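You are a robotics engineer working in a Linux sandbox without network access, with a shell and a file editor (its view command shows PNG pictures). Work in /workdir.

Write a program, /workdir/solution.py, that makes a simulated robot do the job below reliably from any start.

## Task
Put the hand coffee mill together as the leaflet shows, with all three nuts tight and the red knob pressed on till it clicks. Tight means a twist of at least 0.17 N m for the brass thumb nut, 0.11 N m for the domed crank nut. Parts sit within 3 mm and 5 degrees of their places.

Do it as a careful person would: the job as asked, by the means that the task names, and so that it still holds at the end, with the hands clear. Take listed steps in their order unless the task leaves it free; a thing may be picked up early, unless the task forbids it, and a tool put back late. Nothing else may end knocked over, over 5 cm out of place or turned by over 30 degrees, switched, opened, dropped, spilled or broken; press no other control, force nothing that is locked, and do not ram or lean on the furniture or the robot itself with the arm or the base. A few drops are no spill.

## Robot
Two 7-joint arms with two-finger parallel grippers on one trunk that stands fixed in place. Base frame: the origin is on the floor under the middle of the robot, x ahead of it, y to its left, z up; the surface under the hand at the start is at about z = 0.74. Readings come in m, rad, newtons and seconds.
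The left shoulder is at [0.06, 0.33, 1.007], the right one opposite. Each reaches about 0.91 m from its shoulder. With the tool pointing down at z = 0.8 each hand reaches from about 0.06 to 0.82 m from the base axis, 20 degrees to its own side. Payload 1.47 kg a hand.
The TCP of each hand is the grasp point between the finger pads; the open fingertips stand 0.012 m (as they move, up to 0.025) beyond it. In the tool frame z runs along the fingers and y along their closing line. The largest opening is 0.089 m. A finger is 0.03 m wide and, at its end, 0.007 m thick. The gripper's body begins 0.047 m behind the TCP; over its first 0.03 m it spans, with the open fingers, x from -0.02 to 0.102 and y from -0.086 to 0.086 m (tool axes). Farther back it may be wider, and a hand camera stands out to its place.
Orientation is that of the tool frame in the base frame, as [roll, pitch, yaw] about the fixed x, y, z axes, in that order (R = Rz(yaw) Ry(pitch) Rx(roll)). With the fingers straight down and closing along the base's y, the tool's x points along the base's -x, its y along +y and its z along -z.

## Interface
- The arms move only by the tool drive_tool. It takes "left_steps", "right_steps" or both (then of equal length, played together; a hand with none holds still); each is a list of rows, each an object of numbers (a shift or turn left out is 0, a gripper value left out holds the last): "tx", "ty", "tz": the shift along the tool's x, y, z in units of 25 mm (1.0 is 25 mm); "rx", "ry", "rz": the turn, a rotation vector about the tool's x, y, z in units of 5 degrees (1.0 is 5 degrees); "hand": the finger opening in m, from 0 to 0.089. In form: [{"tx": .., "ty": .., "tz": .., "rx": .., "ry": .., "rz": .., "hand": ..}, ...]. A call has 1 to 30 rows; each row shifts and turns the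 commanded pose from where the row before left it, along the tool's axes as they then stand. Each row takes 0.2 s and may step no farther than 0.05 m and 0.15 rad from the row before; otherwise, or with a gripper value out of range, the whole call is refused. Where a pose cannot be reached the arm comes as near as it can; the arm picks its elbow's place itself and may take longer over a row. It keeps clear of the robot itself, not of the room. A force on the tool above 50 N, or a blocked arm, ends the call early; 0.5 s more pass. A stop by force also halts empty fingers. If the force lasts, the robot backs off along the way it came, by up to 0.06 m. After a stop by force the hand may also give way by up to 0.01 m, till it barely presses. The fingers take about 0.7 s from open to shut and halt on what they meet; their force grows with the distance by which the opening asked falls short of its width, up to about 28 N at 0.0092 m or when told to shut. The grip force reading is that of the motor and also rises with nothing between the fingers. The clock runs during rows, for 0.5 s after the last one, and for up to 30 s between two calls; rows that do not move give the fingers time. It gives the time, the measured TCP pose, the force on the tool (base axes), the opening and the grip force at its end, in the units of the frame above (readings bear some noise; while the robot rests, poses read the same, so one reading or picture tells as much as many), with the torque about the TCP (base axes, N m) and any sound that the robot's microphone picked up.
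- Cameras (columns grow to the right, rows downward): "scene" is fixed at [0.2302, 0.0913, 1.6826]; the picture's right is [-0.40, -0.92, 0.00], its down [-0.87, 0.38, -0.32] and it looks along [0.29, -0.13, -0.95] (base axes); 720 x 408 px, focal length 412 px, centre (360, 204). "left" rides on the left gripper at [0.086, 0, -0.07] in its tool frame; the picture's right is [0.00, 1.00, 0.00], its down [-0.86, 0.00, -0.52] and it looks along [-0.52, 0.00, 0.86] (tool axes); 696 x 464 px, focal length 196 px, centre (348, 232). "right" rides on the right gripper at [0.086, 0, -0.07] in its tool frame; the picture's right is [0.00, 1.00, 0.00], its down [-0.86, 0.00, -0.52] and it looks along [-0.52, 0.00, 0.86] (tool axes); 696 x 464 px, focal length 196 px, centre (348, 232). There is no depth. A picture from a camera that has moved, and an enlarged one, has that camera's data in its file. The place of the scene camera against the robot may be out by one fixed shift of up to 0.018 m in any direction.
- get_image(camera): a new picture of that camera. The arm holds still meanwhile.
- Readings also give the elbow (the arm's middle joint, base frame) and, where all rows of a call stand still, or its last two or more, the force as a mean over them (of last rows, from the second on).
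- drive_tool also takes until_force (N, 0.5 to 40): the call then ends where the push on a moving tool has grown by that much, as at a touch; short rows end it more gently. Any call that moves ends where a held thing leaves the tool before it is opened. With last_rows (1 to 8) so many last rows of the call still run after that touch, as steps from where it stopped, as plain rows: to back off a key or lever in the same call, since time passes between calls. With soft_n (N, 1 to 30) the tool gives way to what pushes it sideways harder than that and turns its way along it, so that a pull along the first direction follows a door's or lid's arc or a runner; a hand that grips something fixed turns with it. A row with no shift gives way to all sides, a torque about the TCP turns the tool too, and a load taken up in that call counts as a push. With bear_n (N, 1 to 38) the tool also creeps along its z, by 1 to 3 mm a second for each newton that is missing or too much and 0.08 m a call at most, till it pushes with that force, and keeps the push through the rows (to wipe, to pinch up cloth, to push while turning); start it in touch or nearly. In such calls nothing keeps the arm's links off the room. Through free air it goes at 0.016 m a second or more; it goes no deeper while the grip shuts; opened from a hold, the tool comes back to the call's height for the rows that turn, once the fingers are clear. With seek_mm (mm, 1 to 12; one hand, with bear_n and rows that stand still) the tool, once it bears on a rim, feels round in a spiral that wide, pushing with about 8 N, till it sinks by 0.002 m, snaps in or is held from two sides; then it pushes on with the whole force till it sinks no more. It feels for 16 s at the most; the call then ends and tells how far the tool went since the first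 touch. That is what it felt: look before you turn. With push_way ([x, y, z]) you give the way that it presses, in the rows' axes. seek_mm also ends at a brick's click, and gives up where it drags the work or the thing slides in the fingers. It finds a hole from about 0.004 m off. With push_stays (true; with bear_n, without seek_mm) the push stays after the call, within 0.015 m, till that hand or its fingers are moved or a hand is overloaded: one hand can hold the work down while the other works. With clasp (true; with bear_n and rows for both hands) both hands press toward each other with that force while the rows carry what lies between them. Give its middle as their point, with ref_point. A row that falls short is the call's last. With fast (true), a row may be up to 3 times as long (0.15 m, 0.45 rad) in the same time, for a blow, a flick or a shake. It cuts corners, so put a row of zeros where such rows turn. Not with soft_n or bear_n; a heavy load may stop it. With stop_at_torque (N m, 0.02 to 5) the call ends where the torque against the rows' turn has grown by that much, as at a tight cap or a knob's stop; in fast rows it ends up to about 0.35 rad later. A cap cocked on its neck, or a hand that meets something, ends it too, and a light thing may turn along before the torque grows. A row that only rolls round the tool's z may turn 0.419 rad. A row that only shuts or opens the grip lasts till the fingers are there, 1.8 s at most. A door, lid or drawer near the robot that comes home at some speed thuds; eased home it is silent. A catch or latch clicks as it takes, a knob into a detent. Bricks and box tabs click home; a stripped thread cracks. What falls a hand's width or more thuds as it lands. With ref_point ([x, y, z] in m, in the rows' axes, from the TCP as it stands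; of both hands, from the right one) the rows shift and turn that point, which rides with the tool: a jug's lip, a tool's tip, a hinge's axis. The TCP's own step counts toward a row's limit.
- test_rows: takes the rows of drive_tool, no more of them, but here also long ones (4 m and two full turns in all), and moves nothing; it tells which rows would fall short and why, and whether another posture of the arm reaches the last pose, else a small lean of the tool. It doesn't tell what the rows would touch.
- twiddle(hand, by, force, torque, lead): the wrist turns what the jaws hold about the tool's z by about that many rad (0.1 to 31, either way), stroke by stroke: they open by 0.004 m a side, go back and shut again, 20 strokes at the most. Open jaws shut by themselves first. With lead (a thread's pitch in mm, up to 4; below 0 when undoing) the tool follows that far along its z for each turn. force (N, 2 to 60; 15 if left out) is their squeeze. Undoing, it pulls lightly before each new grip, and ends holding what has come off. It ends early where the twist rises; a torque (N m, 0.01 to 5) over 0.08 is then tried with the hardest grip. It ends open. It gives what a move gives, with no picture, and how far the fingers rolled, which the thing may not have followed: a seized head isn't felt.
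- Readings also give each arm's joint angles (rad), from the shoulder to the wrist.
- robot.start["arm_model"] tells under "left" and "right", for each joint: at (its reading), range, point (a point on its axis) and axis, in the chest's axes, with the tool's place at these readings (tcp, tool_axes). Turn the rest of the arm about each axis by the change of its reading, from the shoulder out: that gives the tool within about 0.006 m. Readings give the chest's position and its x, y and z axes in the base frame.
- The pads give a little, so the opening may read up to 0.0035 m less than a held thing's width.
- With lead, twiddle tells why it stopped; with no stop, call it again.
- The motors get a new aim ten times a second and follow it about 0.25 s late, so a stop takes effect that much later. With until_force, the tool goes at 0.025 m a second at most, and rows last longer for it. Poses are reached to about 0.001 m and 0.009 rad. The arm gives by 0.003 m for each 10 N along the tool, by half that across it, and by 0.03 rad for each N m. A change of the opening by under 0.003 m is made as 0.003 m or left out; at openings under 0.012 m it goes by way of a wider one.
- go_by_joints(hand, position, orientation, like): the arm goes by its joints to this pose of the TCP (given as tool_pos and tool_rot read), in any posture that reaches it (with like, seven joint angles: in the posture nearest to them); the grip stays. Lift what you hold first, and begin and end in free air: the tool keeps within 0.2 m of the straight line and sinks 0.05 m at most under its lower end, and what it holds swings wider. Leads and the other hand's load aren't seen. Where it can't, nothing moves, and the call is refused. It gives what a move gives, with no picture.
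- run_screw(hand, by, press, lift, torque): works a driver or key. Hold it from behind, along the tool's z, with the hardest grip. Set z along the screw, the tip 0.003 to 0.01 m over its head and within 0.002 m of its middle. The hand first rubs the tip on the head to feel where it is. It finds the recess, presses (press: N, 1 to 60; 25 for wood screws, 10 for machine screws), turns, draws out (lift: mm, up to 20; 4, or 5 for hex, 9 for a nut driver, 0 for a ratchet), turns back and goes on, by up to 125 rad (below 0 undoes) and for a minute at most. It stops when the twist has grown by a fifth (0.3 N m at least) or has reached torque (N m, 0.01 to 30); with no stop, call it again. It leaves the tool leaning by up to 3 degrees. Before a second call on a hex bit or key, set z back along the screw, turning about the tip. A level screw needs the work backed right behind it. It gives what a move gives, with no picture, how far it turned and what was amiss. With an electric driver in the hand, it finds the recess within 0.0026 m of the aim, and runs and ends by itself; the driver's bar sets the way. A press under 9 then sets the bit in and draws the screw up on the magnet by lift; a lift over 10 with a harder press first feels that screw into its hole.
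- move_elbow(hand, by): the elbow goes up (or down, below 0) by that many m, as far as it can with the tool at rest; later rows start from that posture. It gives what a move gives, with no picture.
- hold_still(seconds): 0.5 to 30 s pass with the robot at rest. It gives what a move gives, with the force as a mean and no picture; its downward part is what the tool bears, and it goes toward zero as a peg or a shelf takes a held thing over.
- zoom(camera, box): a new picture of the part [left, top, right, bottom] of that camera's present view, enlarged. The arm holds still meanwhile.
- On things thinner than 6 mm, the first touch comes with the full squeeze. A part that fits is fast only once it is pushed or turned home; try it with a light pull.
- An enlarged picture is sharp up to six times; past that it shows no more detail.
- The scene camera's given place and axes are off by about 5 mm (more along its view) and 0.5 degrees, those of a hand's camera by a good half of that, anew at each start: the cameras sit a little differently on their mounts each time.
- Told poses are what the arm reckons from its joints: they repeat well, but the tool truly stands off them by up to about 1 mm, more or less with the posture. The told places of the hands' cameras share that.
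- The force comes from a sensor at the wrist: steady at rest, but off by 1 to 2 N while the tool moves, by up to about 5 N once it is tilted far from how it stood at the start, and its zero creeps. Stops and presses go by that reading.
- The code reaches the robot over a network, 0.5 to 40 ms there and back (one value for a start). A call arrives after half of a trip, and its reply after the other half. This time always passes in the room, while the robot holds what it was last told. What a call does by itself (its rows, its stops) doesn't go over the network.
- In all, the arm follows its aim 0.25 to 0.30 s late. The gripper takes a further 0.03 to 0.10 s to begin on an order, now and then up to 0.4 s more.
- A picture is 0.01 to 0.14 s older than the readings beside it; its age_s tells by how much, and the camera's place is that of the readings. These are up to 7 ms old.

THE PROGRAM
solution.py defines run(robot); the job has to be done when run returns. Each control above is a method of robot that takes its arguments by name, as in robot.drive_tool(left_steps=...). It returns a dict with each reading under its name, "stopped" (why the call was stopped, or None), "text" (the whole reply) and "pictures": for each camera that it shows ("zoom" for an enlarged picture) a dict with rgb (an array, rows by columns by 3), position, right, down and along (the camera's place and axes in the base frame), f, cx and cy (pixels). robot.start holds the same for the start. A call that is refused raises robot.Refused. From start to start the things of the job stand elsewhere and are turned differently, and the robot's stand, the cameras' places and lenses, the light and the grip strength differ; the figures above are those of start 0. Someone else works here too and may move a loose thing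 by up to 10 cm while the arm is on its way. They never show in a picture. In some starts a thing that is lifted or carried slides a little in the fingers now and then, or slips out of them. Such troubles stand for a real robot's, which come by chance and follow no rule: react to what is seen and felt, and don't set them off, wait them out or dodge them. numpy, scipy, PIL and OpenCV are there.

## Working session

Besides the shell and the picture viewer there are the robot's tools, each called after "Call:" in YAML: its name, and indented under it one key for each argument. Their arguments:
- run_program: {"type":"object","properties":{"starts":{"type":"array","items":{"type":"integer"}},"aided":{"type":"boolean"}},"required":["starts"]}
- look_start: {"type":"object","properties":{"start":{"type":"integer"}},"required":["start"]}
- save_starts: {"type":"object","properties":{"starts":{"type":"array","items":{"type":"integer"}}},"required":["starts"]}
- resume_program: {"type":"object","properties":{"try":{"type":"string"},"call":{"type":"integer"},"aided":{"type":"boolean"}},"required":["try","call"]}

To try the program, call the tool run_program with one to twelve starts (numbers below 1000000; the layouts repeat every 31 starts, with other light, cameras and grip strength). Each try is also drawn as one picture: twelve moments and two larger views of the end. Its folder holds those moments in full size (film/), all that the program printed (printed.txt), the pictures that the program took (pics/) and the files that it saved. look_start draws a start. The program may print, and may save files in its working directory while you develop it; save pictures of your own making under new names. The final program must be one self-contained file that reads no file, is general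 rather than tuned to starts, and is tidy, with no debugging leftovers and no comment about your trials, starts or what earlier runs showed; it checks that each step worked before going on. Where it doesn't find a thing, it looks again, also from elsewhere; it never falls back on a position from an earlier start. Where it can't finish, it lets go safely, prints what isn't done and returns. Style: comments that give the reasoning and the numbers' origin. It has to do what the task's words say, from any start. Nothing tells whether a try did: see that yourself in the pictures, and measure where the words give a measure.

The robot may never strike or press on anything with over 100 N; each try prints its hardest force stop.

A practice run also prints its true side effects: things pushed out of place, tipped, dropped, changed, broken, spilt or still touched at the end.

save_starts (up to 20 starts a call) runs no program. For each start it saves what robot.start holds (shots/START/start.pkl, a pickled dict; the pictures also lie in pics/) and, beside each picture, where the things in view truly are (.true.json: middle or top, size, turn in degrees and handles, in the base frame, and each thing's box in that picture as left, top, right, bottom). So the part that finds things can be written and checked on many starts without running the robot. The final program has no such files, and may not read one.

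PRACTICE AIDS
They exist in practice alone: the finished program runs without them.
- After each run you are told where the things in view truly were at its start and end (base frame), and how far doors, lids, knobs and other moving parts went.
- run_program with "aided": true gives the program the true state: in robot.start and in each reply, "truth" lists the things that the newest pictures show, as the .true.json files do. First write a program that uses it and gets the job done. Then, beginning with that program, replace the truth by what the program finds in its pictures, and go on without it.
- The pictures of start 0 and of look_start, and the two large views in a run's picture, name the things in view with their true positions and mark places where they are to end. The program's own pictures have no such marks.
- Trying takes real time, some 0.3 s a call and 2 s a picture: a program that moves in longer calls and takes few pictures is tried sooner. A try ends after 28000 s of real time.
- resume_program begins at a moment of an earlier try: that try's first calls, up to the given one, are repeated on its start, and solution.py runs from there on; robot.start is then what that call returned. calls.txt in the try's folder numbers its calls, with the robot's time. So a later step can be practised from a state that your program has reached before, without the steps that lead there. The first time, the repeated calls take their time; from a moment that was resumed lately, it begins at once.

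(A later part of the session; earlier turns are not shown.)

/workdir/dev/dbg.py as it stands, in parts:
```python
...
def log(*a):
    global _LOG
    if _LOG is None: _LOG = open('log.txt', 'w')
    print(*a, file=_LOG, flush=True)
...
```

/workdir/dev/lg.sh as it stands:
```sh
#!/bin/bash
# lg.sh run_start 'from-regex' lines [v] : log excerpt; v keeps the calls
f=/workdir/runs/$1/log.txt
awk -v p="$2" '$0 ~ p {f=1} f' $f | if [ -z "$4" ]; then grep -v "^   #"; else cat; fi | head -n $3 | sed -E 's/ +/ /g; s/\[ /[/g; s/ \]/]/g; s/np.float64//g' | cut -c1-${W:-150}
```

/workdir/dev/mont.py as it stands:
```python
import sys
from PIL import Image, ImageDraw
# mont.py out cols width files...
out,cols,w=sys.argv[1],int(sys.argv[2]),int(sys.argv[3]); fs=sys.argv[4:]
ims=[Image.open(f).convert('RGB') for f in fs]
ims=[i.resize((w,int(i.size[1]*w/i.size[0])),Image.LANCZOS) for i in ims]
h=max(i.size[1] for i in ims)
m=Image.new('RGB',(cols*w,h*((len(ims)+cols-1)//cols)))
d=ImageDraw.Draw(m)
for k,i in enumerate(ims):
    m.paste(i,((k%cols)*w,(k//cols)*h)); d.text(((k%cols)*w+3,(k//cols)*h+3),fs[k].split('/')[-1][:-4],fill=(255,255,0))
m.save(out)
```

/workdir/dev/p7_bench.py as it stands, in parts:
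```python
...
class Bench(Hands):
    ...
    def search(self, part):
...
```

Call:
run_program:
  starts: [93,94,97,98,100,102,104,108]
  aided: true

```text
start 93: the program crashed; ended at 905 s after 468 calls; force stops 0; side effects: none; picture: runs/046_start93/film.png
truly, at the start (base frame, m): grounds drawer middle [0.565, 0.121, 0.759], turned -101.0 degrees; ring burr middle [0.43, -0.002, 0.752], turned 39.0 degrees; burr spindle middle [0.743, -0.24, 0.816], turned -90.0 degrees; bean hopper middle [0.632, -0.179, 0.765], turned -48.0 degrees; white bearing bush middle [0.414, -0.152, 0.751], turned -171.0 degrees; wooden hopper cover middle [0.706, 0.135, 0.745], turned -4.0 degrees; brass spacer collar middle [0.464, 0.17, 0.745], turned 39.0 degrees; crank arm middle [0.342, 0.129, 0.753], turned -159.0 degrees; brass thumb nut middle [0.544, 0.04, 0.749], turned -114.0 degrees; brass thumb nut middle [0.491, -0.143, 0.749], turned -144.0 degrees; domed crank nut middle [0.493, 0.041, 0.751], turned -115.0 degrees; red crank knob middle [0.659, -0.298, 0.754], turned 169.0 degrees; drip tower stand middle [0.533, -0.395, 0.854], turned -90.0 degrees; coffee mill box middle [0.66, -0.035, 0.791], turned -90.0 degrees; black handwheel middle [0.498, 0.248, 0.746], turned -90.0 degrees; black handwheel middle [0.574, 0.248, 0.746], turned -90.0 degrees
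truly, at the end (base frame, m): grounds drawer middle [0.637, -0.039, 0.771], turned -92.0 degrees; ring burr middle [0.667, -0.041, 0.825], turned -111.0 degrees; burr spindle middle [0.667, -0.041, 0.86], turned -61.0 degrees; bean hopper middle [0.667, -0.041, 0.85], turned -92.0 degrees; white bearing bush middle [0.667, -0.041, 0.877], turned 164.0 degrees; wooden hopper cover middle [0.667, -0.041, 0.88], turned 1.0 degrees; brass spacer collar middle [0.668, -0.041, 0.894], turned 44.0 degrees; crank arm middle [0.686, -0.076, 0.91], turned -61.0 degrees; brass thumb nut middle [0.621, 0.011, 0.84], turned 139.0 degrees; brass thumb nut middle [0.715, -0.091, 0.841], turned 115.0 degrees; domed crank nut middle [0.493, 0.041, 0.751], turned -115.0 degrees; red crank knob middle [0.659, -0.298, 0.754], turned 169.0 degrees; coffee mill box middle [0.66, -0.04, 0.791], turned -92.0 degrees; black handwheel middle [0.498, 0.248, 0.746], turned -90.0 degrees; blue index cap middle [0.462, 0.428, 0.747], turned -90.0 degrees; red index cap middle [0.462, 0.488, 0.747], turned -90.0 degrees
put the crank on: the crank slipped out of the fingers
tighten the domed nut: the domed nut is not where it was
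Traceback (most recent call last):
  File "solution.py", line 1954, in run
    job.recover()
    ~~~~~~~~~~~^^
  File "solution.py", line 1923, in recover
    self.search_all()
    ~~~~~~~~~~~~~~~^^
  File "solution.py", line 1506, in search_all
    self.search(part)
    ~~~~~~~~~~~^^^^^^
  File "solution.py", line 1497, in search
    if self.inspect(part, point):
       ~~~~~~~~~~~~^^^^^^^^^^^^^
  File "solution.py", line 1451, in inspect
    log("inspect", kind.name, middle, "tilt %.0f sup %.2f colour %.2f" % (np.degrees(pose.tilt), support, colour)); [show("insp", view, (kind.shape, pose)) for view in views]  # DEV
                                                                                                                     ~~~~^^^^^^^^^^^^^^^^^^^^^^^^^^^^^^^^^^
  File "solution.py", line 1991, in show
    d = {k: v for k, v in view.__dict__.items() if k not in ('log', 'tool', 'eye', 'screens')}; d['screens_'] = [(x.half, x.pose.p, x.pose.R, x.rounded) for x in view.screens]
                                                                                                                  ^^^^^^
AttributeError: 'Moved' object has no attribute 'half'

start 94: the program crashed; ended at 195 s after 83 calls; force stops 0; side effects: none; picture: runs/046_start94/film.png
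truly, at the start (base frame, m): grounds drawer middle [0.635, 0.197, 0.759], turned -52.0 degrees; ring burr middle [0.558, -0.021, 0.752], turned -24.0 degrees; burr spindle middle [0.794, -0.19, 0.816], turned -91.0 degrees; bean hopper middle [0.688, -0.12, 0.765], turned -45.0 degrees; white bearing bush middle [0.734, -0.252, 0.751], turned 88.0 degrees; wooden hopper cover middle [0.75, 0.156, 0.745], turned 2.0 degrees; brass spacer collar middle [0.518, 0.198, 0.745], turned -58.0 degrees; crank arm middle [0.516, -0.114, 0.753], turned 172.0 degrees; brass thumb nut middle [0.557, 0.095, 0.749], turned 163.0 degrees; brass thumb nut middle [0.444, 0.104, 0.749], turned 95.0 degrees; domed crank nut middle [0.428, -0.14, 0.751], turned 12.0 degrees; red crank knob middle [0.545, -0.232, 0.754], turned 80.0 degrees; black handwheel middle [0.548, 0.298, 0.746], turned -90.0 degrees; black handwheel middle [0.624, 0.298, 0.746], turned -90.0 degrees; blue index cap middle [0.512, 0.478, 0.747], turned -90.0 degrees; red index cap middle [0.512, 0.538, 0.747], turned -90.0 degrees
truly, at the end (base frame, m): grounds drawer middle [0.597, 0.014, 0.766], turned -89.0 degrees; ring burr middle [0.442, -0.005, 0.752], turned -99.0 degrees; burr spindle middle [0.794, -0.19, 0.816], turned -91.0 degrees; bean hopper middle [0.688, -0.12, 0.765], turned -45.0 degrees; white bearing bush middle [0.734, -0.252, 0.751], turned 88.0 degrees; wooden hopper cover middle [0.75, 0.156, 0.745], turned 2.0 degrees; brass spacer collar middle [0.518, 0.198, 0.745], turned -58.0 degrees; crank arm middle [0.516, -0.114, 0.753], turned 172.0 degrees; brass thumb nut middle [0.557, 0.095, 0.749], turned 163.0 degrees; brass thumb nut middle [0.444, 0.104, 0.749], turned 95.0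 degrees; domed crank nut middle [0.428, -0.14, 0.751], turned 12.0 degrees; red crank knob middle [0.545, -0.232, 0.754], turned 80.0 degrees; drip tower stand middle [0.583, -0.345, 0.854], turned -90.0 degrees; coffee mill box middle [0.71, 0.015, 0.791], turned -90.0 degrees; spindle rest middle [0.794, -0.19, 0.753], turned -91.0 degrees; three-armed plate middle [0.752, -0.355, 0.746], turned -90.0 degrees
lead the drawer into its slot: the drawer slipped out of the fingers
Traceback (most recent call last):
  File "solution.py", line 1954, in run
    job.recover()
    ~~~~~~~~~~~^^
  File "solution.py", line 1923, in recover
    self.search_all()
    ~~~~~~~~~~~~~~~^^
  File "solution.py", line 1506, in search_all
    self.search(part)
    ~~~~~~~~~~~^^^^^^
  File "solution.py", line 1497, in search
    if self.inspect(part, point):
       ~~~~~~~~~~~~^^^^^^^^^^^^^
  File "solution.py", line 1451, in inspect
    log("inspect", kind.name, middle, "tilt %.0f sup %.2f colour %.2f" % (np.degrees(pose.tilt), support, colour)); [show("insp", view, (kind.shape, pose)) for view in views]  # DEV
                                                                                                                     ~~~~^^^^^^^^^^^^^^^^^^^^^^^^^^^^^^^^^^
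  File "solution.py", line 1991, in show
    d = {k: v for k, v in view.__dict__.items() if k not in ('log', 'tool', 'eye', 'screens')}; d['screens_'] = [(x.half, x.pose.p, x.pose.R, x.rounded) for x in view.screens]
                                                                                                                  ^^^^^^
AttributeError: 'Moved' object has no attribute 'half'

start 97: the program crashed; ended at 719 s after 367 calls; force stops 0; side effects: none; picture: runs/046_start97/film.png
truly, at the start (base frame, m): grounds drawer middle [0.602, 0.219, 0.759], turned -23.0 degrees; ring burr middle [0.495, -0.176, 0.752], turned -171.0 degrees; burr spindle middle [0.793, -0.14, 0.816], turned -90.0 degrees; bean hopper middle [0.682, -0.077, 0.765], turned -50.0 degrees; white bearing bush middle [0.467, 0.042, 0.751], turned -41.0 degrees; wooden hopper cover middle [0.763, 0.212, 0.745], turned 80.0 degrees; brass spacer collar middle [0.51, 0.111, 0.745], turned 97.0 degrees; crank arm middle [0.454, 0.192, 0.753], turned 38.0 degrees; brass thumb nut middle [0.354, 0.185, 0.749], turned 104.0 degrees; brass thumb nut middle [0.473, -0.031, 0.749], turned -31.0 degrees; domed crank nut middle [0.746, -0.211, 0.751], turned 101.0 degrees; red crank knob middle [0.52, -0.097, 0.754], turned 95.0 degrees; black handwheel middle [0.548, 0.348, 0.746], turned -90.0 degrees; black handwheel middle [0.624, 0.348, 0.746], turned -90.0 degrees; blue index cap middle [0.512, 0.528, 0.747], turned -90.0 degrees; black handwheel middle [0.7, 0.348, 0.746], turned -90.0 degrees
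truly, at the end (base frame, m): grounds drawer middle [0.684, 0.061, 0.771], turned -94.0 degrees; ring burr middle [0.715, 0.058, 0.825], turned 170.0 degrees; burr spindle middle [0.715, 0.058, 0.86], turned -63.0 degrees; bean hopper middle [0.715, 0.058, 0.85], turned -94.0 degrees; white bearing bush middle [0.715, 0.058, 0.877], turned 170.0 degrees; wooden hopper cover middle [0.768, 0.217, 0.745], turned 80.0 degrees; brass spacer collar middle [0.51, 0.111, 0.745], turned 97.0 degrees; crank arm middle [0.454, 0.192, 0.753], turned 38.0 degrees; brass thumb nut middle [0.67, 0.111, 0.84], turned 61.0 degrees; brass thumb nut middle [0.761, 0.007, 0.84], turned 123.0 degrees; domed crank nut middle [0.746, -0.211, 0.751], turned 101.0 degrees; red crank knob middle [0.52, -0.097, 0.754], turned 95.0 degrees; black handwheel middle [0.624, 0.348, 0.746], turned -90.0 degrees; black handwheel middle [0.7, 0.348, 0.746], turned -90.0 degrees; pressure gauge middle [0.748, 0.433, 0.768], turned -90.0 degrees; black handwheel middle [0.548, 0.348, 0.746], turned -90.0 degrees
put the cover on: the cover slipped out of the fingers
Traceback (most recent call last):
  File "solution.py", line 1954, in run
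    job.recover()
    ~~~~~~~~~~~^^
  File "solution.py", line 1923, in recover
    self.search_all()
    ~~~~~~~~~~~~~~~^^
  File "solution.py", line 1506, in search_all
    self.search(part)
    ~~~~~~~~~~~^^^^^^
  File "solution.py", line 1497, in search
    if self.inspect(part, point):
       ~~~~~~~~~~~~^^^^^^^^^^^^^
  File "solution.py", line 1451, in inspect
    log("inspect", kind.name, middle, "tilt %.0f sup %.2f colour %.2f" % (np.degrees(pose.tilt), support, colour)); [show("insp", view, (kind.shape, pose)) for view in views]  # DEV
                                                                                                                     ~~~~^^^^^^^^^^^^^^^^^^^^^^^^^^^^^^^^^^
  File "solution.py", line 1991, in show
    d = {k: v for k, v in view.__dict__.items() if k not in ('log', 'tool', 'eye', 'screens')}; d['screens_'] = [(x.half, x.pose.p, x.pose.R, x.rounded) for x in view.screens]
                                                                                                                  ^^^^^^
AttributeError: 'Moved' object has no attribute 'half'

start 98: the program ran to its end; ended at 1074 s after 540 calls; force stops 0; side effects: none; picture: runs/046_start98/film.png
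truly, at the start (base frame, m): grounds drawer middle [0.586, 0.12, 0.759], turned -90.0 degrees; ring burr middle [0.855, -0.297, 0.752], turned 124.0 degrees; burr spindle middle [0.672, -0.284, 0.816], turned -92.0 degrees; bean hopper middle [0.618, -0.173, 0.765], turned -63.0 degrees; white bearing bush middle [0.487, -0.06, 0.751], turned 142.0 degrees; wooden hopper cover middle [0.717, 0.11, 0.745], turned 27.0 degrees; brass spacer collar middle [0.475, -0.267, 0.745], turned 68.0 degrees; crank arm middle [0.618, 0.19, 0.753], turned 5.0 degrees; brass thumb nut middle [0.412, 0.025, 0.749], turned -64.0 degrees; brass thumb nut middle [0.461, 0.127, 0.749], turned 73.0 degrees; domed crank nut middle [0.378, -0.275, 0.751], turned -40.0 degrees; red crank knob middle [0.496, 0.046, 0.754], turned 156.0 degrees; black handwheel middle [0.498, 0.248, 0.746], turned -90.0 degrees; drip tower stand middle [0.533, -0.395, 0.854], turned -90.0 degrees; coffee mill box middle [0.66, -0.035, 0.791], turned -90.0 degrees; spindle rest middle [0.672, -0.284, 0.753], turned -92.0 degrees
truly, at the end (base frame, m): grounds drawer middle [0.635, -0.034, 0.771], turned -90.0 degrees; ring burr middle [0.666, -0.035, 0.825], turned -177.0 degrees; burr spindle middle [0.665, -0.035, 0.86], turned -95.0 degrees; bean hopper middle [0.665, -0.035, 0.85], turned -90.0 degrees; white bearing bush middle [0.665, -0.035, 0.877], turned 100.0 degrees; wooden hopper cover middle [0.665, -0.035, 0.88], turned 34.0 degrees; brass spacer collar middle [0.665, -0.036, 0.894], turned -143.0 degrees; crank arm middle [0.664, -0.075, 0.911], turned -91.0 degrees; brass thumb nut middle [0.617, 0.015, 0.84], turned -8.0 degrees; brass thumb nut middle [0.714, -0.083, 0.841], turned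 118.0 degrees; domed crank nut middle [0.665, -0.036, 0.922], turned 62.0 degrees; red crank knob middle [0.663, -0.117, 0.925], turned -160.0 degrees; blue index cap middle [0.462, 0.428, 0.747], turned -90.0 degrees; white stone filter middle [0.403, -0.532, 0.757], turned -90.0 degrees; red index cap middle [0.462, 0.488, 0.747], turned -90.0 degrees; coffee carafe middle [0.488, -0.532, 0.776], turned -90.0 degrees
lead the drawer into its slot: the drawer is not where it was
the mill is put together

start 100: the program ran to its end; ended at 1782 s after 927 calls; force stops 0; side effects: none; picture: runs/046_start100/film.png
truly, at the start (base frame, m): grounds drawer middle [0.625, 0.053, 0.759], turned -101.0 degrees; ring burr middle [0.55, -0.261, 0.752], turned -106.0 degrees; burr spindle middle [0.793, -0.34, 0.816], turned -90.0 degrees; bean hopper middle [0.654, -0.288, 0.765], turned -35.0 degrees; white bearing bush middle [0.899, -0.395, 0.751], turned 7.0 degrees; wooden hopper cover middle [0.758, 0.024, 0.745], turned -61.0 degrees; brass spacer collar middle [0.504, -0.172, 0.745], turned 24.0 degrees; crank arm middle [0.563, -0.082, 0.753], turned -41.0 degrees; brass thumb nut middle [0.477, -0.263, 0.749], turned 5.0 degrees; brass thumb nut middle [0.527, 0.057, 0.749], turned -14.0 degrees; domed crank nut middle [0.427, -0.165, 0.751], turned 24.0 degrees; red crank knob middle [0.478, -0.373, 0.754], turned 116.0 degrees; drip tower stand middle [0.583, -0.495, 0.854], turned -90.0 degrees; coffee mill box middle [0.71, -0.135, 0.791], turned -90.0 degrees; spindle rest middle [0.793, -0.34, 0.753], turned -90.0 degrees; three-armed plate middle [0.752, -0.505, 0.746], turned -90.0 degrees
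truly, at the end (base frame, m): grounds drawer middle [0.683, -0.151, 0.771], turned -99.0 degrees; ring burr middle [0.713, -0.155, 0.825], turned -8.0 degrees; burr spindle middle [0.714, -0.155, 0.86], turned -164.0 degrees; bean hopper middle [0.714, -0.155, 0.85], turned -99.0 degrees; white bearing bush middle [0.714, -0.155, 0.877], turned 70.0 degrees; wooden hopper cover middle [0.713, -0.156, 0.88], turned -46.0 degrees; brass spacer collar middle [0.714, -0.156, 0.894], turned 162.0 degrees; crank arm middle [0.706, -0.194, 0.911], turned -101.0 degrees; brass thumb nut middle [0.754, -0.211, 0.84], turned -123.0 degrees; brass thumb nut middle [0.673, -0.099, 0.84], turned -128.0 degrees; domed crank nut middle [0.714, -0.155, 0.922], turned -78.0 degrees; red crank knob middle [0.699, -0.235, 0.926], turned -171.0 degrees; red index cap middle [0.512, 0.388, 0.747], turned -90.0 degrees; green index cap middle [0.512, 0.448, 0.747], turned -90.0 degrees; blue index cap middle [0.512, 0.328, 0.747], turned -90.0 degrees; white stone filter middle [0.453, -0.632, 0.757], turned -90.0 degrees
lead the drawer into its slot: the crank slipped out of the fingers
tighten the second thumb nut: the thumb nut does not get tight
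tighten the domed nut: the domed nut slipped out of the fingers
tighten the domed nut: the domed nut is not between the fingers
tighten the domed nut: the domed nut is not between the fingers
tighten the domed nut: the domed nut is not between the fingers
tighten the domed nut: the domed nut is not between the fingers
tighten the domed nut: the domed nut is not between the fingers
the mill is put together

start 102: the program crashed; ended at 358 s after 167 calls; force stops 0; side effects: none; picture: runs/046_start102/film.png
truly, at the start (base frame, m): grounds drawer middle [0.621, 0.127, 0.759], turned 73.0 degrees; ring burr middle [0.563, -0.247, 0.752], turned -91.0 degrees; burr spindle middle [0.716, -0.279, 0.816], turned -90.0 degrees; bean hopper middle [0.638, -0.17, 0.765], turned -45.0 degrees; white bearing bush middle [0.399, -0.172, 0.751], turned 8.0 degrees; wooden hopper cover middle [0.732, 0.144, 0.745], turned -178.0 degrees; brass spacer collar middle [0.525, 0.159, 0.745], turned -95.0 degrees; crank arm middle [0.419, 0.154, 0.753], turned 144.0 degrees; brass thumb nut middle [0.505, 0.086, 0.749], turned -100.0 degrees; brass thumb nut middle [0.469, -0.106, 0.749], turned -154.0 degrees; domed crank nut middle [0.39, -0.27, 0.751], turned 1.0 degrees; red crank knob middle [0.48, -0.022, 0.754], turned 172.0 degrees; coffee mill box middle [0.66, -0.035, 0.791], turned -90.0 degrees; drip tower stand middle [0.533, -0.395, 0.854], turned -90.0 degrees; black handwheel middle [0.498, 0.248, 0.746], turned -90.0 degrees; spindle rest middle [0.716, -0.279, 0.753], turned -90.0 degrees
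truly, at the end (base frame, m): grounds drawer middle [0.637, -0.034, 0.771], turned -90.0 degrees; ring burr middle [0.668, -0.035, 0.825], turned -76.0 degrees; burr spindle middle [0.668, -0.035, 0.86], turned -46.0 degrees; bean hopper middle [0.697, -0.199, 0.765], turned -46.0 degrees; white bearing bush middle [0.399, -0.172, 0.751], turned 8.0 degrees; wooden hopper cover middle [0.732, 0.144, 0.745], turned -178.0 degrees; brass spacer collar middle [0.525, 0.159, 0.745], turned -95.0 degrees; crank arm middle [0.419, 0.154, 0.753], turned 144.0 degrees; brass thumb nut middle [0.505, 0.086, 0.749], turned -100.0 degrees; brass thumb nut middle [0.469, -0.106, 0.749], turned -154.0 degrees; domed crank nut middle [0.39, -0.27, 0.751], turned 1.0 degrees; red crank knob middle [0.366, -0.079, 0.754], turned 36.0 degrees; drip tower stand middle [0.533, -0.395, 0.854], turned -90.0 degrees; three-armed plate middle [0.702, -0.405, 0.746], turned -90.0 degrees; grounds cylinder middle [0.588, -0.532, 0.781], turned -90.0 degrees; spindle rest middle [0.715, -0.279, 0.753], turned -91.0 degrees
put the hopper on: the hopper is not where it was
Traceback (most recent call last):
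  File "solution.py", line 1954, in run
    job.recover()
    ~~~~~~~~~~~^^
  File "solution.py", line 1923, in recover
    self.search_all()
    ~~~~~~~~~~~~~~~^^
  File "solution.py", line 1506, in search_all
    self.search(part)
    ~~~~~~~~~~~^^^^^^
  File "solution.py", line 1497, in search
    if self.inspect(part, point):
       ~~~~~~~~~~~~^^^^^^^^^^^^^
  File "solution.py", line 1451, in inspect
    log("inspect", kind.name, middle, "tilt %.0f sup %.2f colour %.2f" % (np.degrees(pose.tilt), support, colour)); [show("insp", view, (kind.shape, pose)) for view in views]  # DEV
                                                                                                                     ~~~~^^^^^^^^^^^^^^^^^^^^^^^^^^^^^^^^^^
  File "solution.py", line 1991, in show
    d = {k: v for k, v in view.__dict__.items() if k not in ('log', 'tool', 'eye', 'screens')}; d['screens_'] = [(x.half, x.pose.p, x.pose.R, x.rounded) for x in view.screens]
                                                                                                                  ^^^^^^
AttributeError: 'Moved' object has no attribute 'half'

start 104: the program crashed; ended at 107 s after 46 calls; force stops 0; side effects: none; picture: runs/046_start104/film.png
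truly, at the start (base frame, m): grounds drawer middle [0.661, 0.149, 0.759], turned -53.0 degrees; ring burr middle [0.45, 0.005, 0.752], turned 15.0 degrees; burr spindle middle [0.81, -0.279, 0.816], turned -98.0 degrees; bean hopper middle [0.688, -0.17, 0.765], turned -45.0 degrees; white bearing bush middle [0.57, -0.279, 0.751], turned 112.0 degrees; wooden hopper cover middle [0.788, 0.144, 0.745], turned -96.0 degrees; brass spacer collar middle [0.574, -0.005, 0.745], turned -99.0 degrees; crank arm middle [0.482, -0.112, 0.753], turned -71.0 degrees; brass thumb nut middle [0.511, 0.08, 0.749], turned -107.0 degrees; brass thumb nut middle [0.521, 0.137, 0.749], turned -88.0 degrees; domed crank nut middle [0.477, 0.157, 0.751], turned 62.0 degrees; red crank knob middle [0.535, -0.223, 0.754], turned 91.0 degrees; black handwheel middle [0.548, 0.248, 0.746], turned -90.0 degrees; black handwheel middle [0.624, 0.248, 0.746], turned -90.0 degrees; coffee mill box middle [0.71, -0.035, 0.791], turned -90.0 degrees; black handwheel middle [0.7, 0.248, 0.746], turned -90.0 degrees
truly, at the end (base frame, m): grounds drawer middle [0.661, 0.149, 0.759], turned -53.0 degrees; ring burr middle [0.45, 0.005, 0.752], turned 15.0 degrees; burr spindle middle [0.81, -0.279, 0.816], turned -98.0 degrees; bean hopper middle [0.688, -0.17, 0.765], turned -45.0 degrees; white bearing bush middle [0.57, -0.279, 0.751], turned 112.0 degrees; wooden hopper cover middle [0.788, 0.144, 0.745], turned -96.0 degrees; brass spacer collar middle [0.574, -0.005, 0.745], turned -99.0 degrees; crank arm middle [0.482, -0.112, 0.753], turned -71.0 degrees; brass thumb nut middle [0.511, 0.08, 0.749], turned -107.0 degrees; brass thumb nut middle [0.521, 0.137, 0.749], turned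 -88.0 degrees; domed crank nut middle [0.477, 0.157, 0.751], turned 62.0 degrees; red crank knob middle [0.535, -0.223, 0.754], turned 91.0 degrees; coffee mill box middle [0.71, -0.035, 0.791], turned -90.0 degrees; drip tower stand middle [0.583, -0.395, 0.854], turned -90.0 degrees; spindle rest middle [0.81, -0.279, 0.753], turned -98.0 degrees; three-armed plate middle [0.752, -0.405, 0.746], turned -90.0 degrees
Traceback (most recent call last):
  File "solution.py", line 1956, in run
    step()
    ~~~~^^
  File "solution.py", line 1430, in survey
    self.search_all()
    ~~~~~~~~~~~~~~~^^
  File "solution.py", line 1506, in search_all
    self.search(part)
    ~~~~~~~~~~~^^^^^^
  File "solution.py", line 1497, in search
    if self.inspect(part, point):
       ~~~~~~~~~~~~^^^^^^^^^^^^^
  File "solution.py", line 1451, in inspect
    log("inspect", kind.name, middle, "tilt %.0f sup %.2f colour %.2f" % (np.degrees(pose.tilt), support, colour)); [show("insp", view, (kind.shape, pose)) for view in views]  # DEV
                                                                                                                     ~~~~^^^^^^^^^^^^^^^^^^^^^^^^^^^^^^^^^^
  File "solution.py", line 1991, in show
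    d = {k: v for k, v in view.__dict__.items() if k not in ('log', 'tool', 'eye', 'screens')}; d['screens_'] = [(x.half, x.pose.p, x.pose.R, x.rounded) for x in view.screens]
                                                                                                                  ^^^^^^
AttributeError: 'Moved' object has no attribute 'half'

start 108: the program ran to its end; ended at 1059 s after 549 calls; force stops 0; side effects: none; picture: runs/046_start108/film.png
truly, at the start (base frame, m): grounds drawer middle [0.637, 0.239, 0.759], turned 10.0 degrees; ring burr middle [0.389, -0.077, 0.752], turned 22.0 degrees; burr spindle middle [0.744, -0.16, 0.816], turned -88.0 degrees; bean hopper middle [0.63, -0.11, 0.765], turned -16.0 degrees; white bearing bush middle [0.399, 0.024, 0.751], turned 119.0 degrees; wooden hopper cover middle [0.745, 0.269, 0.745], turned -92.0 degrees; brass spacer collar middle [0.761, -0.05, 0.745], turned 2.0 degrees; crank arm middle [0.428, 0.226, 0.753], turned -173.0 degrees; brass thumb nut middle [0.503, -0.025, 0.749], turned 178.0 degrees; brass thumb nut middle [0.501, 0.103, 0.749], turned 51.0 degrees; domed crank nut middle [0.526, 0.168, 0.751], turned -135.0 degrees; red crank knob middle [0.466, 0.165, 0.754], turned 45.0 degrees; drip tower stand middle [0.533, -0.295, 0.854], turned -90.0 degrees; black handwheel middle [0.498, 0.348, 0.746], turned -90.0 degrees
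truly, at the end (base frame, m): grounds drawer middle [0.636, 0.064, 0.771], turned -91.0 degrees; ring burr middle [0.666, 0.064, 0.825], turned -144.0 degrees; bean hopper middle [0.667, 0.064, 0.85], turned -91.0 degrees; white bearing bush middle [0.666, 0.064, 0.877], turned -82.0 degrees; wooden hopper cover middle [0.667, 0.064, 0.88], turned -81.0 degrees; brass spacer collar middle [0.667, 0.064, 0.894], turned -51.0 degrees; crank arm middle [0.664, 0.025, 0.911], turned -94.0 degrees; brass thumb nut middle [0.714, 0.013, 0.84], turned -137.0 degrees; brass thumb nut middle [0.619, 0.114, 0.84], turned 19.0 degrees; domed crank nut middle [0.667, 0.064, 0.922], turned -130.0 degrees; red crank knob middle [0.66, -0.017, 0.928], turned 161.0 degrees; white stone filter middle [0.403, -0.432, 0.757], turned -90.0 degrees; steel knurled nut middle [0.403, -0.498, 0.749], turned -90.0 degrees; coffee carafe middle [0.488, -0.432, 0.776], turned -90.0 degrees; peg block middle [0.293, -0.577, 0.756], turned -90.0 degrees; black handwheel middle [0.498, 0.348, 0.746], turned -90.0 degrees
press the knob on: no hand has room at [664. -15. 973.]
press the knob on: no hand has room at [665. -14. 974.]
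press the knob on: no hand has room at [665. -14. 974.]
press the knob on: no hand has room at [665. -14. 974.]
press the knob on: no hand has room at [665. -14. 974.]
press the knob on: no hand has room at [665. -14. 974.]
press the knob on: no hand has room at [665. -14. 974.]
not done: press the knob on; turn the crank to its place
```

```bash
cd /workdir/dev; sed -i "s/for x in view.screens\]$/for x in view.screens if isinstance(x, Solid)]/" dbg.py; grep -c "isinstance(x, Solid)" dbg.py; cd ../runs; grep -h "BAD POSTURE\|REFUSED\|leant" 046_*/log.txt | cut -c1-200 | head -20; W=170 ../dev/lg.sh 046_start93 '== tighten the domed' 20; W=170 ../dev/lg.sh 046_start104 'found' 30 | grep -v "^ T"; W=170 ../dev/lg.sh 046_start98 '== lead the' 16 | grep -v "^ T"
```

```text
1
REFUSED it found no way there; nothing moved
REFUSED it found no way there; nothing moved
REFUSED it found no way there; nothing moved
REFUSED it found no way there; nothing moved
== tighten the domed nut call 449 clock 876.8 real 1811 cpu 215
plan domed nut 4.3 ('right', 30, -7)
look domed nut [540.26 35.22 740.] [-5.07 -4.01 -0.] 0.0 sup 0.09 colour 0.00 [0.09 0.12 0.07]
TROUBLE tighten the domed nut the domed nut is not where it was
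mill? [670.02 -39.24 740.] -2.1 match 0.42 sup 0.43
search domed nut 0.51 [604. 20. 891.] 0.47 [604. 20. 891.] 0.45 [492. 42. 752.] 0.44 [494. 42. 751.]
identify 156:15/0.33 29:3/0.31 20:3/0.31 20:-3/0.29
inspect domed nut [620.76 14.78 859.5] tilt 156 sup 0.33 colour 1.00
found drawer [636.51 129.74 740.] [0.73 0.64 0.25] 0.7314155191597855
found ring burr [450.83 4.67 740.] [0.63 0.21 0.19] 0.6307552725718407
found hopper [689.47 -170.1 740.] [0.79 0.24 0.] 0.7902199239185607
found thumb nut [513.5 80.63 740.] [0.82 0.81 0.52] 0.8176667772586509
found thumb nut [523.68 138.07 740.] [0.82 0.81 0.52] 0.8118148888710418
found bush [570.99 -279.48 740.] [0.81 0.31 0.22] 0.8078170635237044
found cover [789.79 144.39 740.] [0.73 0.39 0.3] 0.7283123881240975
found collar [577.09 -4.17 740.] [0.75 0. 0.] 0.7518723818596055
found crank [470.59 -75.32 740.] [0.61 0.3 0.28] 0.60866448547919
found domed nut [477.76 157.32 740.] [0.67 0.6 0.6] 0.6673912281714391
found knob [537.24 -204.12 753.28] [0.56 0. 0.] 0.5552466986604271
found spindle's rest [809.76 -277.97 740.] [0.32 0.26 0.22] 0.3164441260390164
identify 104:77/0.64 1:47/0.37 96:41/0.41 1:32/0.45
inspect spindle [719.52 -30.81 796.63] tilt 104 sup 0.64 colour 0.00
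== lead the drawer into its slot call 39 clock 83.2 real 273 cpu 59
plan bush 3.7 ('left', 30, 8)
look bush [487.58 -59.55 740.] [0.37 -0.59 -0.] -0.0 sup 0.95 colour 0.91 [0.95 0.95 0.95]
look bush [487.71 -59.74 740.] [0.14 -0.19 -0.] -0.0 sup 0.90 colour 0.68 [0.9 0.9]
gauge bush [0.03 0.01 -0.69] [0. -0. -0.] sup [0.89 0.89 0.88 0.76] 
REFUSED it found no way there; nothing moved
plan drawer 4.6 ('right', 30, 0)
look drawer [530.55 105.6 740.] [-24.9 -13.81 0.] -0.4 sup 0.31 colour 0.88 [0.13 0.21 0.31 0.22 0.27 0.3]
TROUBLE lead the drawer into its slot the drawer is not where it was
```

```bash
cd /workdir/runs; W=200 ../dev/lg.sh 046_start100 '== tighten the first' 150 | grep -v "^ T [a-z]*\(ring\|burr\|bean\|grounds\)" | cut -c1-140 | head -130
```

```text
== tighten the first thumb nut call 163 clock 367.7 real 827 cpu 206
plan thumb nut 4.1 ('left', 30, 8)
look thumb nut [527.8 57.14 740.] [0.45 1.14 -0.] -0.0 sup 0.73 colour 0.85 [0.73 0.72 0.71]
look thumb nut [528.02 57.18 740.] [0.22 0.04 -0.] -0.0 sup 0.87 colour 0.88 [0.87 0.87]
 T brass thumb nut [527. 57. 810.] -14.0 [25. 25. 19.]
gauge thumb nut [-0.18 0.05 -0.06] [0. -0. -0.] sup [0.78 0.77 0.76 0.75] 
 T brass thumb nut [641. -62. 870.] -60.0 [25. 25. 19.]
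gauge thumb nut [0.09 0.02 -0.18] [0. -0. -0.] sup [0.85 0.75 0.83 0.85] 
mill [717.8 -135.86 740.] [-2.46 -0.82 0.] -0.4 sup 0.58
 T brass thumb nut [668. -85. 863.] -60.0 [25. 25. 19.]
 T brass thumb nut [668. -85. 857.] -60.0 [25. 25. 19.]
 T brass thumb nut [669. -86. 846.] -60.0 [25. 25. 19.]
insert thumb nut 0 [0. 0. 0.] short 0.1 [0.6 -0.7 1.1] lag [-0.03 -0.19 0.] off [0.43 -0.11 0.]
after thumb nut [0.62 -0.26 -0.35] sup 0.84
stroke left 30.0 [24. -96.] 8.8
nut [-48.4 49.96 96.44] sup 0.89
nut [-48.4 50.23 96.42] sup 0.82
nut [-47.97 50.16 95.57] sup 0.85
 T brass thumb nut [669. -86. 844.] 168.0 [25. 25. 19.]
nut [-48.52 50.1 94.12] sup 0.87
nut [-48.43 50.25 93.] sup 0.83
 T brass thumb nut [668. -86. 842.] 22.0 [25. 25. 19.]
nut [-48.4 50.72 91.42] sup 0.89
 T brass thumb nut [668. -86. 840.] -59.0 [25. 25. 19.]
nut [-48.65 50.17 90.53] sup 0.88
nut [-48.62 50.44 90.56] sup 0.85
nut [-49.04 50.1 90.45] sup 0.82
 T coffee mill box [709. -133. 791.] -89.0 [150. 166. 103.]
nut [-49.95 51.17 90.05] sup 0.87
nut [-50.12 51.34 89.95] sup 0.86
== tighten the second thumb nut call 250 clock 545.8 real 1174 cpu 227
plan thumb nut 4.5 ('right', 30, 165)
look thumb nut [475.79 -263. 740.] [-2.51 -0.21 -0.] -0.0 sup 0.75 colour 0.96 [0.75 0.75 0.74]
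look thumb nut [475.94 -262.7 740.] [0.15 0.3 -0.] -0.0 sup 0.76 colour 0.95 [0.76 0.77]
 T brass thumb nut [476. -263. 809.] 6.0 [25. 25. 19.]
gauge thumb nut [0.45 0.07 -0.86] [0. -0. -0.] sup [0.77 0.77 0.71 0.75] 
 T brass thumb nut [727. -215. 921.] -107.0 [25. 25. 19.]
 T brass thumb nut [742. -214. 872.] -107.0 [25. 25. 19.]
gauge thumb nut [0.1 0. 0.07] [0. -0. 0.] sup [0.81 0.84 0.73 0.89] 
mill [718.01 -131.62 740.] [1.22 1.99 0.] -0.0 sup 0.54
 T brass thumb nut [767. -182. 864.] -106.0 [25. 25. 19.]
 T brass thumb nut [766. -182. 856.] -106.0 [25. 25. 19.]
 T brass thumb nut [766. -182. 846.] -106.0 [25. 25. 19.]
insert thumb nut 0 [0. 0. 0.] short -0.3 [-0.2 -1. 0.5] lag [-0.01 0.23 0.] off [-0.49 -0.13 0.]
after thumb nut [-0.19 -0.13 0.67] sup 0.83
stroke right 30.0 [80. 48.] 3.4
nut [48.53 -49.16 96.92] sup 0.84
nut [48.64 -49.17 96.49] sup 0.87
nut [48.17 -49.36 95.77] sup 0.91
 T brass thumb nut [766. -182. 844.] -103.0 [25. 25. 19.]
nut [47.88 -49.35 94.79] sup 0.90
nut [47.83 -49.97 94.09] sup 0.85
 T brass thumb nut [765. -183. 842.] -127.0 [25. 25. 19.]
nut [47.26 -50.39 92.84] sup 0.85
nut [46.88 -50.51 92.03] sup 0.86
 T coffee mill box [708. -135. 791.] -90.0 [150. 166. 103.]
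nut [46.7 -51.19 90.54] sup 0.90
 T brass thumb nut [763. -187. 841.] -103.0 [25. 25. 19.]
 T coffee mill box [708. -137. 791.] -92.0 [150. 166. 103.]
nut [46.81 -51.65 89.51] sup 0.50
nut [46.77 -51.91 89.09] sup 0.56
 T brass thumb nut [762. -189. 841.] -108.0 [25. 25. 19.]
nut [46.87 -52.08 89.43] sup 0.48
 T brass thumb nut [669. -88. 840.] -124.0 [25. 25. 19.]
 T brass thumb nut [760. -192. 841.] -110.0 [25. 25. 19.]
 T coffee mill box [706. -139. 791.] -94.0 [150. 166. 103.]
nut [47.39 -51.51 91.24] sup 0.54
 T brass thumb nut [762. -192. 840.] -109.0 [25. 25. 19.]
 T brass thumb nut [760. -194. 841.] -110.0 [25. 25. 19.]
 T coffee mill box [706. -141. 791.] -94.0 [150. 166. 103.]
nut [47.58 -51.48 91.47] sup 0.44
 T brass thumb nut [762. -194. 840.] -109.0 [25. 25. 19.]
 T brass thumb nut [669. -91. 840.] -124.0 [25. 25. 19.]
 T coffee mill box [708. -142. 791.] -93.0 [150. 166. 103.]
nut [47.51 -51.08 93.43] sup 0.41
nut [47.79 -50.88 93.89] sup 0.44
 T brass thumb nut [762. -196. 840.] -110.0 [25. 25. 19.]
 T brass thumb nut [670. -93. 840.] -125.0 [25. 25. 19.]
 T coffee mill box [708. -144. 791.] -93.0 [150. 166. 103.]
nut [48.24 -50.54 94.91] sup 0.46
 T brass thumb nut [762. -198. 840.] -110.0 [25. 25. 19.]
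 T coffee mill box [708. -146. 791.] -94.0 [150. 166. 103.]
nut [48.55 -49.87 97.15] sup 0.47
 T brass thumb nut [671. -95. 840.] -125.0 [25. 25. 19.]
nut [48.55 -49.94 96.9] sup 0.37
 T brass thumb nut [762. -200. 840.] -110.0 [25. 25. 19.]
nut [48.69 -49.5 98.06] sup 0.39
 T coffee mill box [709. -148. 791.] -94.0 [150. 166. 103.]
nut [48.91 -48.89 100.73] sup 0.45
 T brass thumb nut [762. -202. 840.] -111.0 [25. 25. 19.]
nut [48.94 -48.71 102.09] sup 0.40
 T brass thumb nut [672. -97. 840.] -126.0 [25. 25. 19.]
 T brass thumb nut [761. -204. 840.] -112.0 [25. 25. 19.]
 T coffee mill box [709. -150. 791.] -96.0 [150. 166. 103.]
nut [48.62 -48.32 103.5] sup 0.42
nut [48.89 -48.7 103.17] sup 0.35
 T brass thumb nut [760. -206. 840.] -113.0 [25. 25. 19.]
nut [48.83 -48.33 103.93] sup 0.42
 T brass thumb nut [674. -98. 840.] -127.0 [25. 25. 19.]
nut [48.94 -48.25 103.2] sup 0.46
 T brass thumb nut [757. -209. 840.] -115.0 [25. 25. 19.]
 T coffee mill box [707. -153. 791.] -98.0 [150. 166. 103.]
nut [49.07 -48.04 103.7] sup 0.30
 T brass thumb nut [755. -210. 840.] -115.0 [25. 25. 19.]
nut [49.36 -48.02 103.99] sup 0.33
```

```bash
cd /workdir/runs; awk '/== tighten the second/{f=1} f' 046_start100/log.txt | awk '/nut \[ *46.88/{g=1} g' | grep -v "^   T" | head -42 | sed -E 's/ +/ /g; s/\[ /[/g' | cut -c1-190; grep -B4 -A3 "REFUSED" 046_start98/log.txt | head -10 | cut -c1-200
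```

```text
nut [46.88 -50.51 92.03] sup 0.86
 #315 t660.0 r drive 2 p[761.9 -176.2 866.4] F[4.8, 0.1, -1.8] M[0.03, -0.04, 0.07] w31.2
 #316 t666.6 r drive 30 p[761.6 -176.1 866.2] F[3.0, 0.4, -1.5] M[0.03, -0.02, 0.05] w30.7
 #317 t667.6 r drive 2 p[763.4 -187.4 866.4] F[0.2, -0.3, 0.0] M[0.04, 0.02, 0.03] w30.4
 #318 t669.4 r drive 5 {'stop_at_torque': 0.24} p[761.7 -186.5 866.5] F[4.6, 1.4, -0.3] M[0.05, -0.13, 0.23] w24.0
 #319 t670.7 r drive 1 p[761.7 -186.6 866.6] F[0.3, 0.5, 0.0] M[-0.06, 0.02, 0.01] w30.1
 #320 t672.5 r drive 5 p[763.7 -188.2 866.1] F[0.6, 0.2, -0.1] M[0.0, 0.05, 0.05] w30.1
nut [46.7 -51.19 90.54] sup 0.90
 #322 t673.4 r drive 2 p[762. -177.2 866.7] F[4.8, 0.5, -1.2] M[0.03, -0.06, 0.08] w30.7
 #323 t680.0 r drive 30 p[761.1 -177.6 866.7] F[3.0, -0.1, -0.9] M[0.02, -0.05, 0.05] w30.4
 #324 t681.0 r drive 2 p[762.6 -188.8 866.3] F[0.4, 0.0, 0.0] M[0.01, 0.03, 0.04] w30.1
 #325 t683.4 r drive 5 {'stop_at_torque': 0.24} p[762.1 -188.3 866.6] F[-2.2, 0.3, 1.0] M[0.07, 0.07, -0.09] w23.2 stopped in row 5 (right hand): the torque grew by the amount asked; the com
 #326 t684.3 r drive 1 p[762.1 -188.3 866.6] F[0.2, 0.2, -0.1] M[-0.02, 0.01, 0.02] w30.4
 #327 t686.1 r drive 5 p[764. -188.8 866.5] F[0.3, 0.1, -0.1] M[0.01, 0.02, 0.04] w30.4
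nut [46.81 -51.65 89.51] sup 0.50
 #329 t688.6 r drive 5 {'stop_at_torque': 0.24} p[761.3 -189.3 866.6] F[-0.5, 0.4, 0.1] M[0.01, 0.03, -0.07] w23.2 stopped in row 5 (right hand): the torque grew by the amount asked; the com
 #330 t689.5 r drive 1 p[761.4 -189.3 866.6] F[0.4, 0.2, -0.2] M[0.0, 0.03, 0.03] w29.6
 #331 t691.1 r drive 5 p[764.1 -188.8 866.8] F[0.7, 0.0, 0.2] M[-0.01, 0.06, 0.06] w29.6
nut [46.77 -51.91 89.09] sup 0.56
 #333 t693.3 r drive 5 {'stop_at_torque': 0.24} p[762.6 -187.6 865.1] F[5.8, 1.7, -0.2] M[0.01, -0.07, 0.06] w23.2
 #334 t694.7 r drive 1 p[762.6 -187.6 865.3] F[0.1, 0.0, -0.1] M[0.0, -0.01, 0.02] w30.4
 #335 t696.2 r drive 5 p[762.5 -190. 867.5] F[0.3, 0.2, 0.0] M[-0.03, 0.02, 0.03] w30.4
nut [46.87 -52.08 89.43] sup 0.48
 #337 t697.2 r drive 2 p[760.8 -178.2 867.3] F[1.2, -0.6, -0.5] M[-0.04, -0.03, 0.01] w30.1
 #338 t703.7 r drive 30 p[761.3 -179.3 866.8] F[1.9, -2.3, -1.3] M[0.03, -0.04, 0.05] w30.1
 #339 t704.8 r drive 2 p[763.5 -189.4 866.6] F[0.4, -0.1, 0.0] M[0.02, 0.04, 0.05] w30.4
 #340 t707.3 r drive 5 {'stop_at_torque': 0.24} p[762.7 -188.9 866. ] F[7.8, 1.0, -0.2] M[0.02, -0.13, 0.17] w23.2
 #341 t708.6 r drive 1 p[762.8 -189. 866.2] F[0.2, 0.5, -0.1] M[-0.06, 0.0, 0.0] w30.4
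 #342 t710.2 r drive 5 p[762.3 -188.9 867.3] F[0.0, 0.3, -0.2] M[-0.03, 0.0, 0.01] w30.4
nut [47.39 -51.51 91.24] sup 0.54
 #344 t711.1 r drive 2 p[762.2 -177.9 867.2] F[3.0, -0.7, -0.2] M[-0.01, 0.03, 0.02] w30.1
 #345 t717.7 r drive 30 p[762. -178.6 867.1] F[3.1, -1.1, -0.3] M[-0.02, 0.0, 0.02] w30.1
 #346 t718.8 r drive 2 p[763.2 -188.3 867. ] F[0.3, -0.1, 0.2] M[0.0, 0.03, 0.03] w30.4
 #347 t720.9 r drive 5 {'stop_at_torque': 0.24} p[763.7 -189.5 866.4] F[6.8, -0.4, -0.1] M[0.03, -0.12, 0.17] w22.7
 #348 t722.2 r drive 1 p[763.8 -189.6 866.6] F[0.5, 0.0, -0.2] M[0.02, 0.03, 0.05] w30.1
 #349 t723.8 r drive 5 p[762. -187.2 866.8] F[0.2, 0.4, 0.0] M[-0.04, 0.0, 0.03] w30.1
nut [47.58 -51.48 91.47] sup 0.44
 #351 t724.8 r drive 2 p[763. -177.5 867.4] F[2.5, -1.0, 0.5] M[-0.04, 0.0, 0.01] w29.6
 #352 t731.3 r drive 30 p[763.3 -178.4 867.6] F[3.1, -1.4, -0.2] M[-0.05, 0.02, 0.04] w30.1
 #353 t732.4 r drive 2 p[764.5 -187.7 866.5] F[0.2, 0.1, 0.2] M[-0.02, 0.01, 0.03] w30.1
 #354 t733.8 r drive 5 {'stop_at_torque': 0.24} p[763.8 -186.3 866.4] F[-0.6, 1.5, 0.0] M[0.02, -0.02, 0.1] w24.0 stopped in row 2 (right hand): the torque grew by the amount asked; the comm
 #355 t734.7 r drive 1 p[763.3 -187.8 866.5] F[0.2, 0.4, 0.1] M[-0.05, 0.02, 0.02] w29.6
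   #46 t104.9 l drive 1  p[481.8 -60.7 780.5] F[-0.1, 0.5, 0.5] M[-0.06, 0.03, -0.03] w24.1
   #47 t106.4 l drive 5  p[481.5 -60.2 840. ] F[-0.3, 0.2, -0.3] M[-0.02, -0.05, -0.01] w24.1
   T white bearing bush [486. -59. 811.] 142.0 [24. 24. 23.]
gauge bush [ 0.03  0.01 -0.69] [ 0. -0. -0.] sup [0.89 0.89 0.88 0.76] 
REFUSED it found no way there; nothing moved
   #49 t114.6 l drive 30  p[412.9 -41.3 832.3] F[0.2, -0.2, 0.3] M[0.01, 0.0, 0.0] w24.1
   T white bearing bush [410. -36. 803.] -29.0 [24. 24. 23.]
   #50 t115.8 l drive 3  p[399.2 -55.3 841.3] F[-0.4, 0.4, -0.3] M[-0.06, -0.03, 0.05] w24.1
```

```bash
cd /workdir/runs; cat > /tmp/n1.py <<'EOF'
import re,sys,glob
for f in sorted(sum([glob.glob(f'/workdir/runs/{r}_*/log.txt') for r in sys.argv[1:]],[])):
    out=None
    for l in open(f):
        if l.startswith('stroke'):
            if out: print(out[:420])
            out=f[14:26]+' '+' '.join(l.split()[1:5])+': '
        m=re.search(r"stop_at_torque.*F\[(.*?)\] M\[(.*?)\] w(\S+)(.*)",l)
        if m and out:
            F=[float(x) for x in m[1].split(',')]; M=float(m[2].split(',')[2]); s=re.search(r'row (\d+)',m[4])
            out+=(f'S{s[1]}' if s else f'{M*100:.0f}/{(F[0]**2+F[1]**2)**.5:.0f}')+' '
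    if out: print(out[:420])
EOF
python3 /tmp/n1.py 041 046; ls 046_start100/ov | grep nut | sed -n 19,24p; grep -h "gripper_force\|grip" 046_start100/calls.txt | head -3
```

```text
041_start31/ left 30.0 [ 16.: 
041_start31/ left 30.0 [ 16.: 9/4 8/5 8/4 11/5 7/4 S7 S3 S3 
041_start31/ right 30.0 [96. 48.]: 8/5 9/4 7/4 10/5 7/4 6/3 S7 S3 S4 
041_start31/ left 30.0 [-16. -96.]: 6/3 8/2 6/1 11/2 8/3 11/2 8/3 9/3 10/2 S5 S4 S4 
041_start33/ left 30.0 [ 16.: 3/4 1/4 2/4 0/4 24/3 S7 S14 S3 
041_start33/ right 30.0 [96. 48.]: -7/1 -6/3 -8/1 -5/3 -8/1 S5 S6 S6 
041_start33/ left 30.0 [-16. -96.]: 2/2 2/1 -1/1 1/2 -1/2 -1/2 -1/2 S6 S4 S4 
041_start38/ left 30.0 [ 24.: -3/3 4/4 -1/3 5/5 2/3 S6 S7 S7 
041_start38/ right 30.0 [88. 48.]: 2/6 2/8 2/6 4/4 1/5 3/0 S6 S6 S3 
041_start38/ left 40.0 [-16. -72.]: -5/1 -6/1 -7/2 -7/1 -8/1 -4/2 -5/2 -2/3 -3/1 -2/2 S4 S5 S6 
041_start40/ left 30.0 [ 16.: -1/5 -1/4 1/6 -6/1 1/4 S4 S6 S6 
041_start40/ right 30.0 [96. 48.]: 8/5 5/1 7/3 6/3 6/4 S7 S3 S4 
041_start40/ left 30.0 [-16. -96.]: -1/3 0/1 1/1 -2/1 1/3 1/2 -3/2 9/3 S4 S5 S5 
041_start46/ left 20.0 [ 16.: 5/4 2/4 2/4 2/5 0/4 2/4 S4 S5 S6 
041_start46/ right 30.0 [88. 48.]: 4/4 2/7 2/4 2/1 2/4 5/3 15/4 S3 S3 S4 
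046_start100 left 30.0 [ 24.: 0/3 -2/3 5/4 5/5 1/3 S12 S7 -16/4 S7 S7 S3 
046_start100 right 30.0 [80. 48.]: 3/5 1/4 0/3 2/4 0/1 2/4 23/5 S5 S5 6/6 17/8 17/7 S2 S5 S5 S5 S5 S4 S4 6/4 4/3 2/2 3/2 1/0 0/0 2/0 0/1 2/1 -1/1 1/0 
046_start100 right 30.0 [88. 40.]: S3 S4 S5 
046_start100 left 40.0 [-24. -72.]: 1/0 3/1 5/2 -1/1 -1/1 3/2 2/1 0/2 2/1 3/2 S5 S3 15/0 S4 S3 S4 
046_start108 left 20.0 [ 16.: -2/4 -1/4 -2/4 -2/3 -5/3 S3 S5 S6 
046_start108 right 30.0 [88. 48.]: -5/2 -3/1 -2/4 -2/1 -3/4 -2/4 S4 S6 S6 
046_start108 left 20.0 [ 0.: -4/2 -2/4 -2/4 -3/2 -2/3 -1/4 -1/2 S4 S5 S5 
046_start93/ left 30.0 [ 24.: 8/6 5/3 4/2 1/1 -1/2 S7 S3 S3 
046_start93/ right 30.0 [96. 48.]: 1/4 0/6 4/4 2/6 0/5 1/5 21/2 S3 29/5 S3 25/6 S3 S3 S4 
046_start97/ left 30.0 [ 16.: 4/4 2/3 1/4 3/4 -1/3 0/4 S4 S6 S6 
046_start97/ right 40.0 [80. 48.]: -2/8 -3/1 1/1 1/4 -3/5 1/5 3/2 S4 S5 23/5 S5 24/4 S5 S5 S5 
046_start98/ left 30.0 [ 24.: 4/5 6/5 0/3 2/4 -1/1 S3 S3 S4 
046_start98/ right 30.0 [96. 48.]: -12/4 -10/4 -11/1 -12/4 -10/5 S7 S3 S3 
046_start98/ left 20.0 [ 0.: 4/3 3/2 4/3 1/3 2/3 4/1 0/3 S5 9/1 S4 S4 S4 
065_nut.jpg
065_nut.pkl
066_nut.jpg
066_nut.pkl
073_nut.jpg
073_nut.pkl
```

```bash
cd /workdir/runs/046_start100/ov; ls *_nut.jpg | sed -n 19,30p | tr '\n' ' '; python3 /workdir/dev/mont.py /tmp/m1.png 4 420 $(ls *_nut.jpg | sed -n '19,22p;24p;27p;31p;36p'); awk '/== tighten the second/{f=1} f' ../log.txt | grep stop_at | sed -n 13,19p | cut -c100-250
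```

```text
080_nut.jpg 081_nut.jpg 082_nut.jpg 083_nut.jpg 084_nut.jpg 085_nut.jpg 086_nut.jpg 087_nut.jpg 088_nut.jpg 089_nut.jpg 090_nut.jpg 091_nut.jpg  -0.02, 0.1] w24.0 stopped in row 2 (right hand): the torque grew by the amount asked; the commanded pose is now the measured one
06, 0.03] w0.0 stopped in row 5 (right hand): the held thing left the tool; the commanded pose is now the measured one
0.05, 0.0] w0.0 stopped in row 5 (right hand): the held thing left the tool; the commanded pose is now the measured one
 -0.04, 0.02] w0.0 stopped in row 5 (right hand): the held thing left the tool; the commanded pose is now the measured one
0.03, 0.05] w0.0 stopped in row 5 (right hand): the held thing left the tool; the commanded pose is now the measured one
 0.01, 0.04] w0.0 stopped in row 4 (right hand): the held thing left the tool; the commanded pose is now the measured one
.05, 0.06] w0.0 stopped in row 4 (right hand): the held thing left the tool; the commanded pose is now the measured one
```

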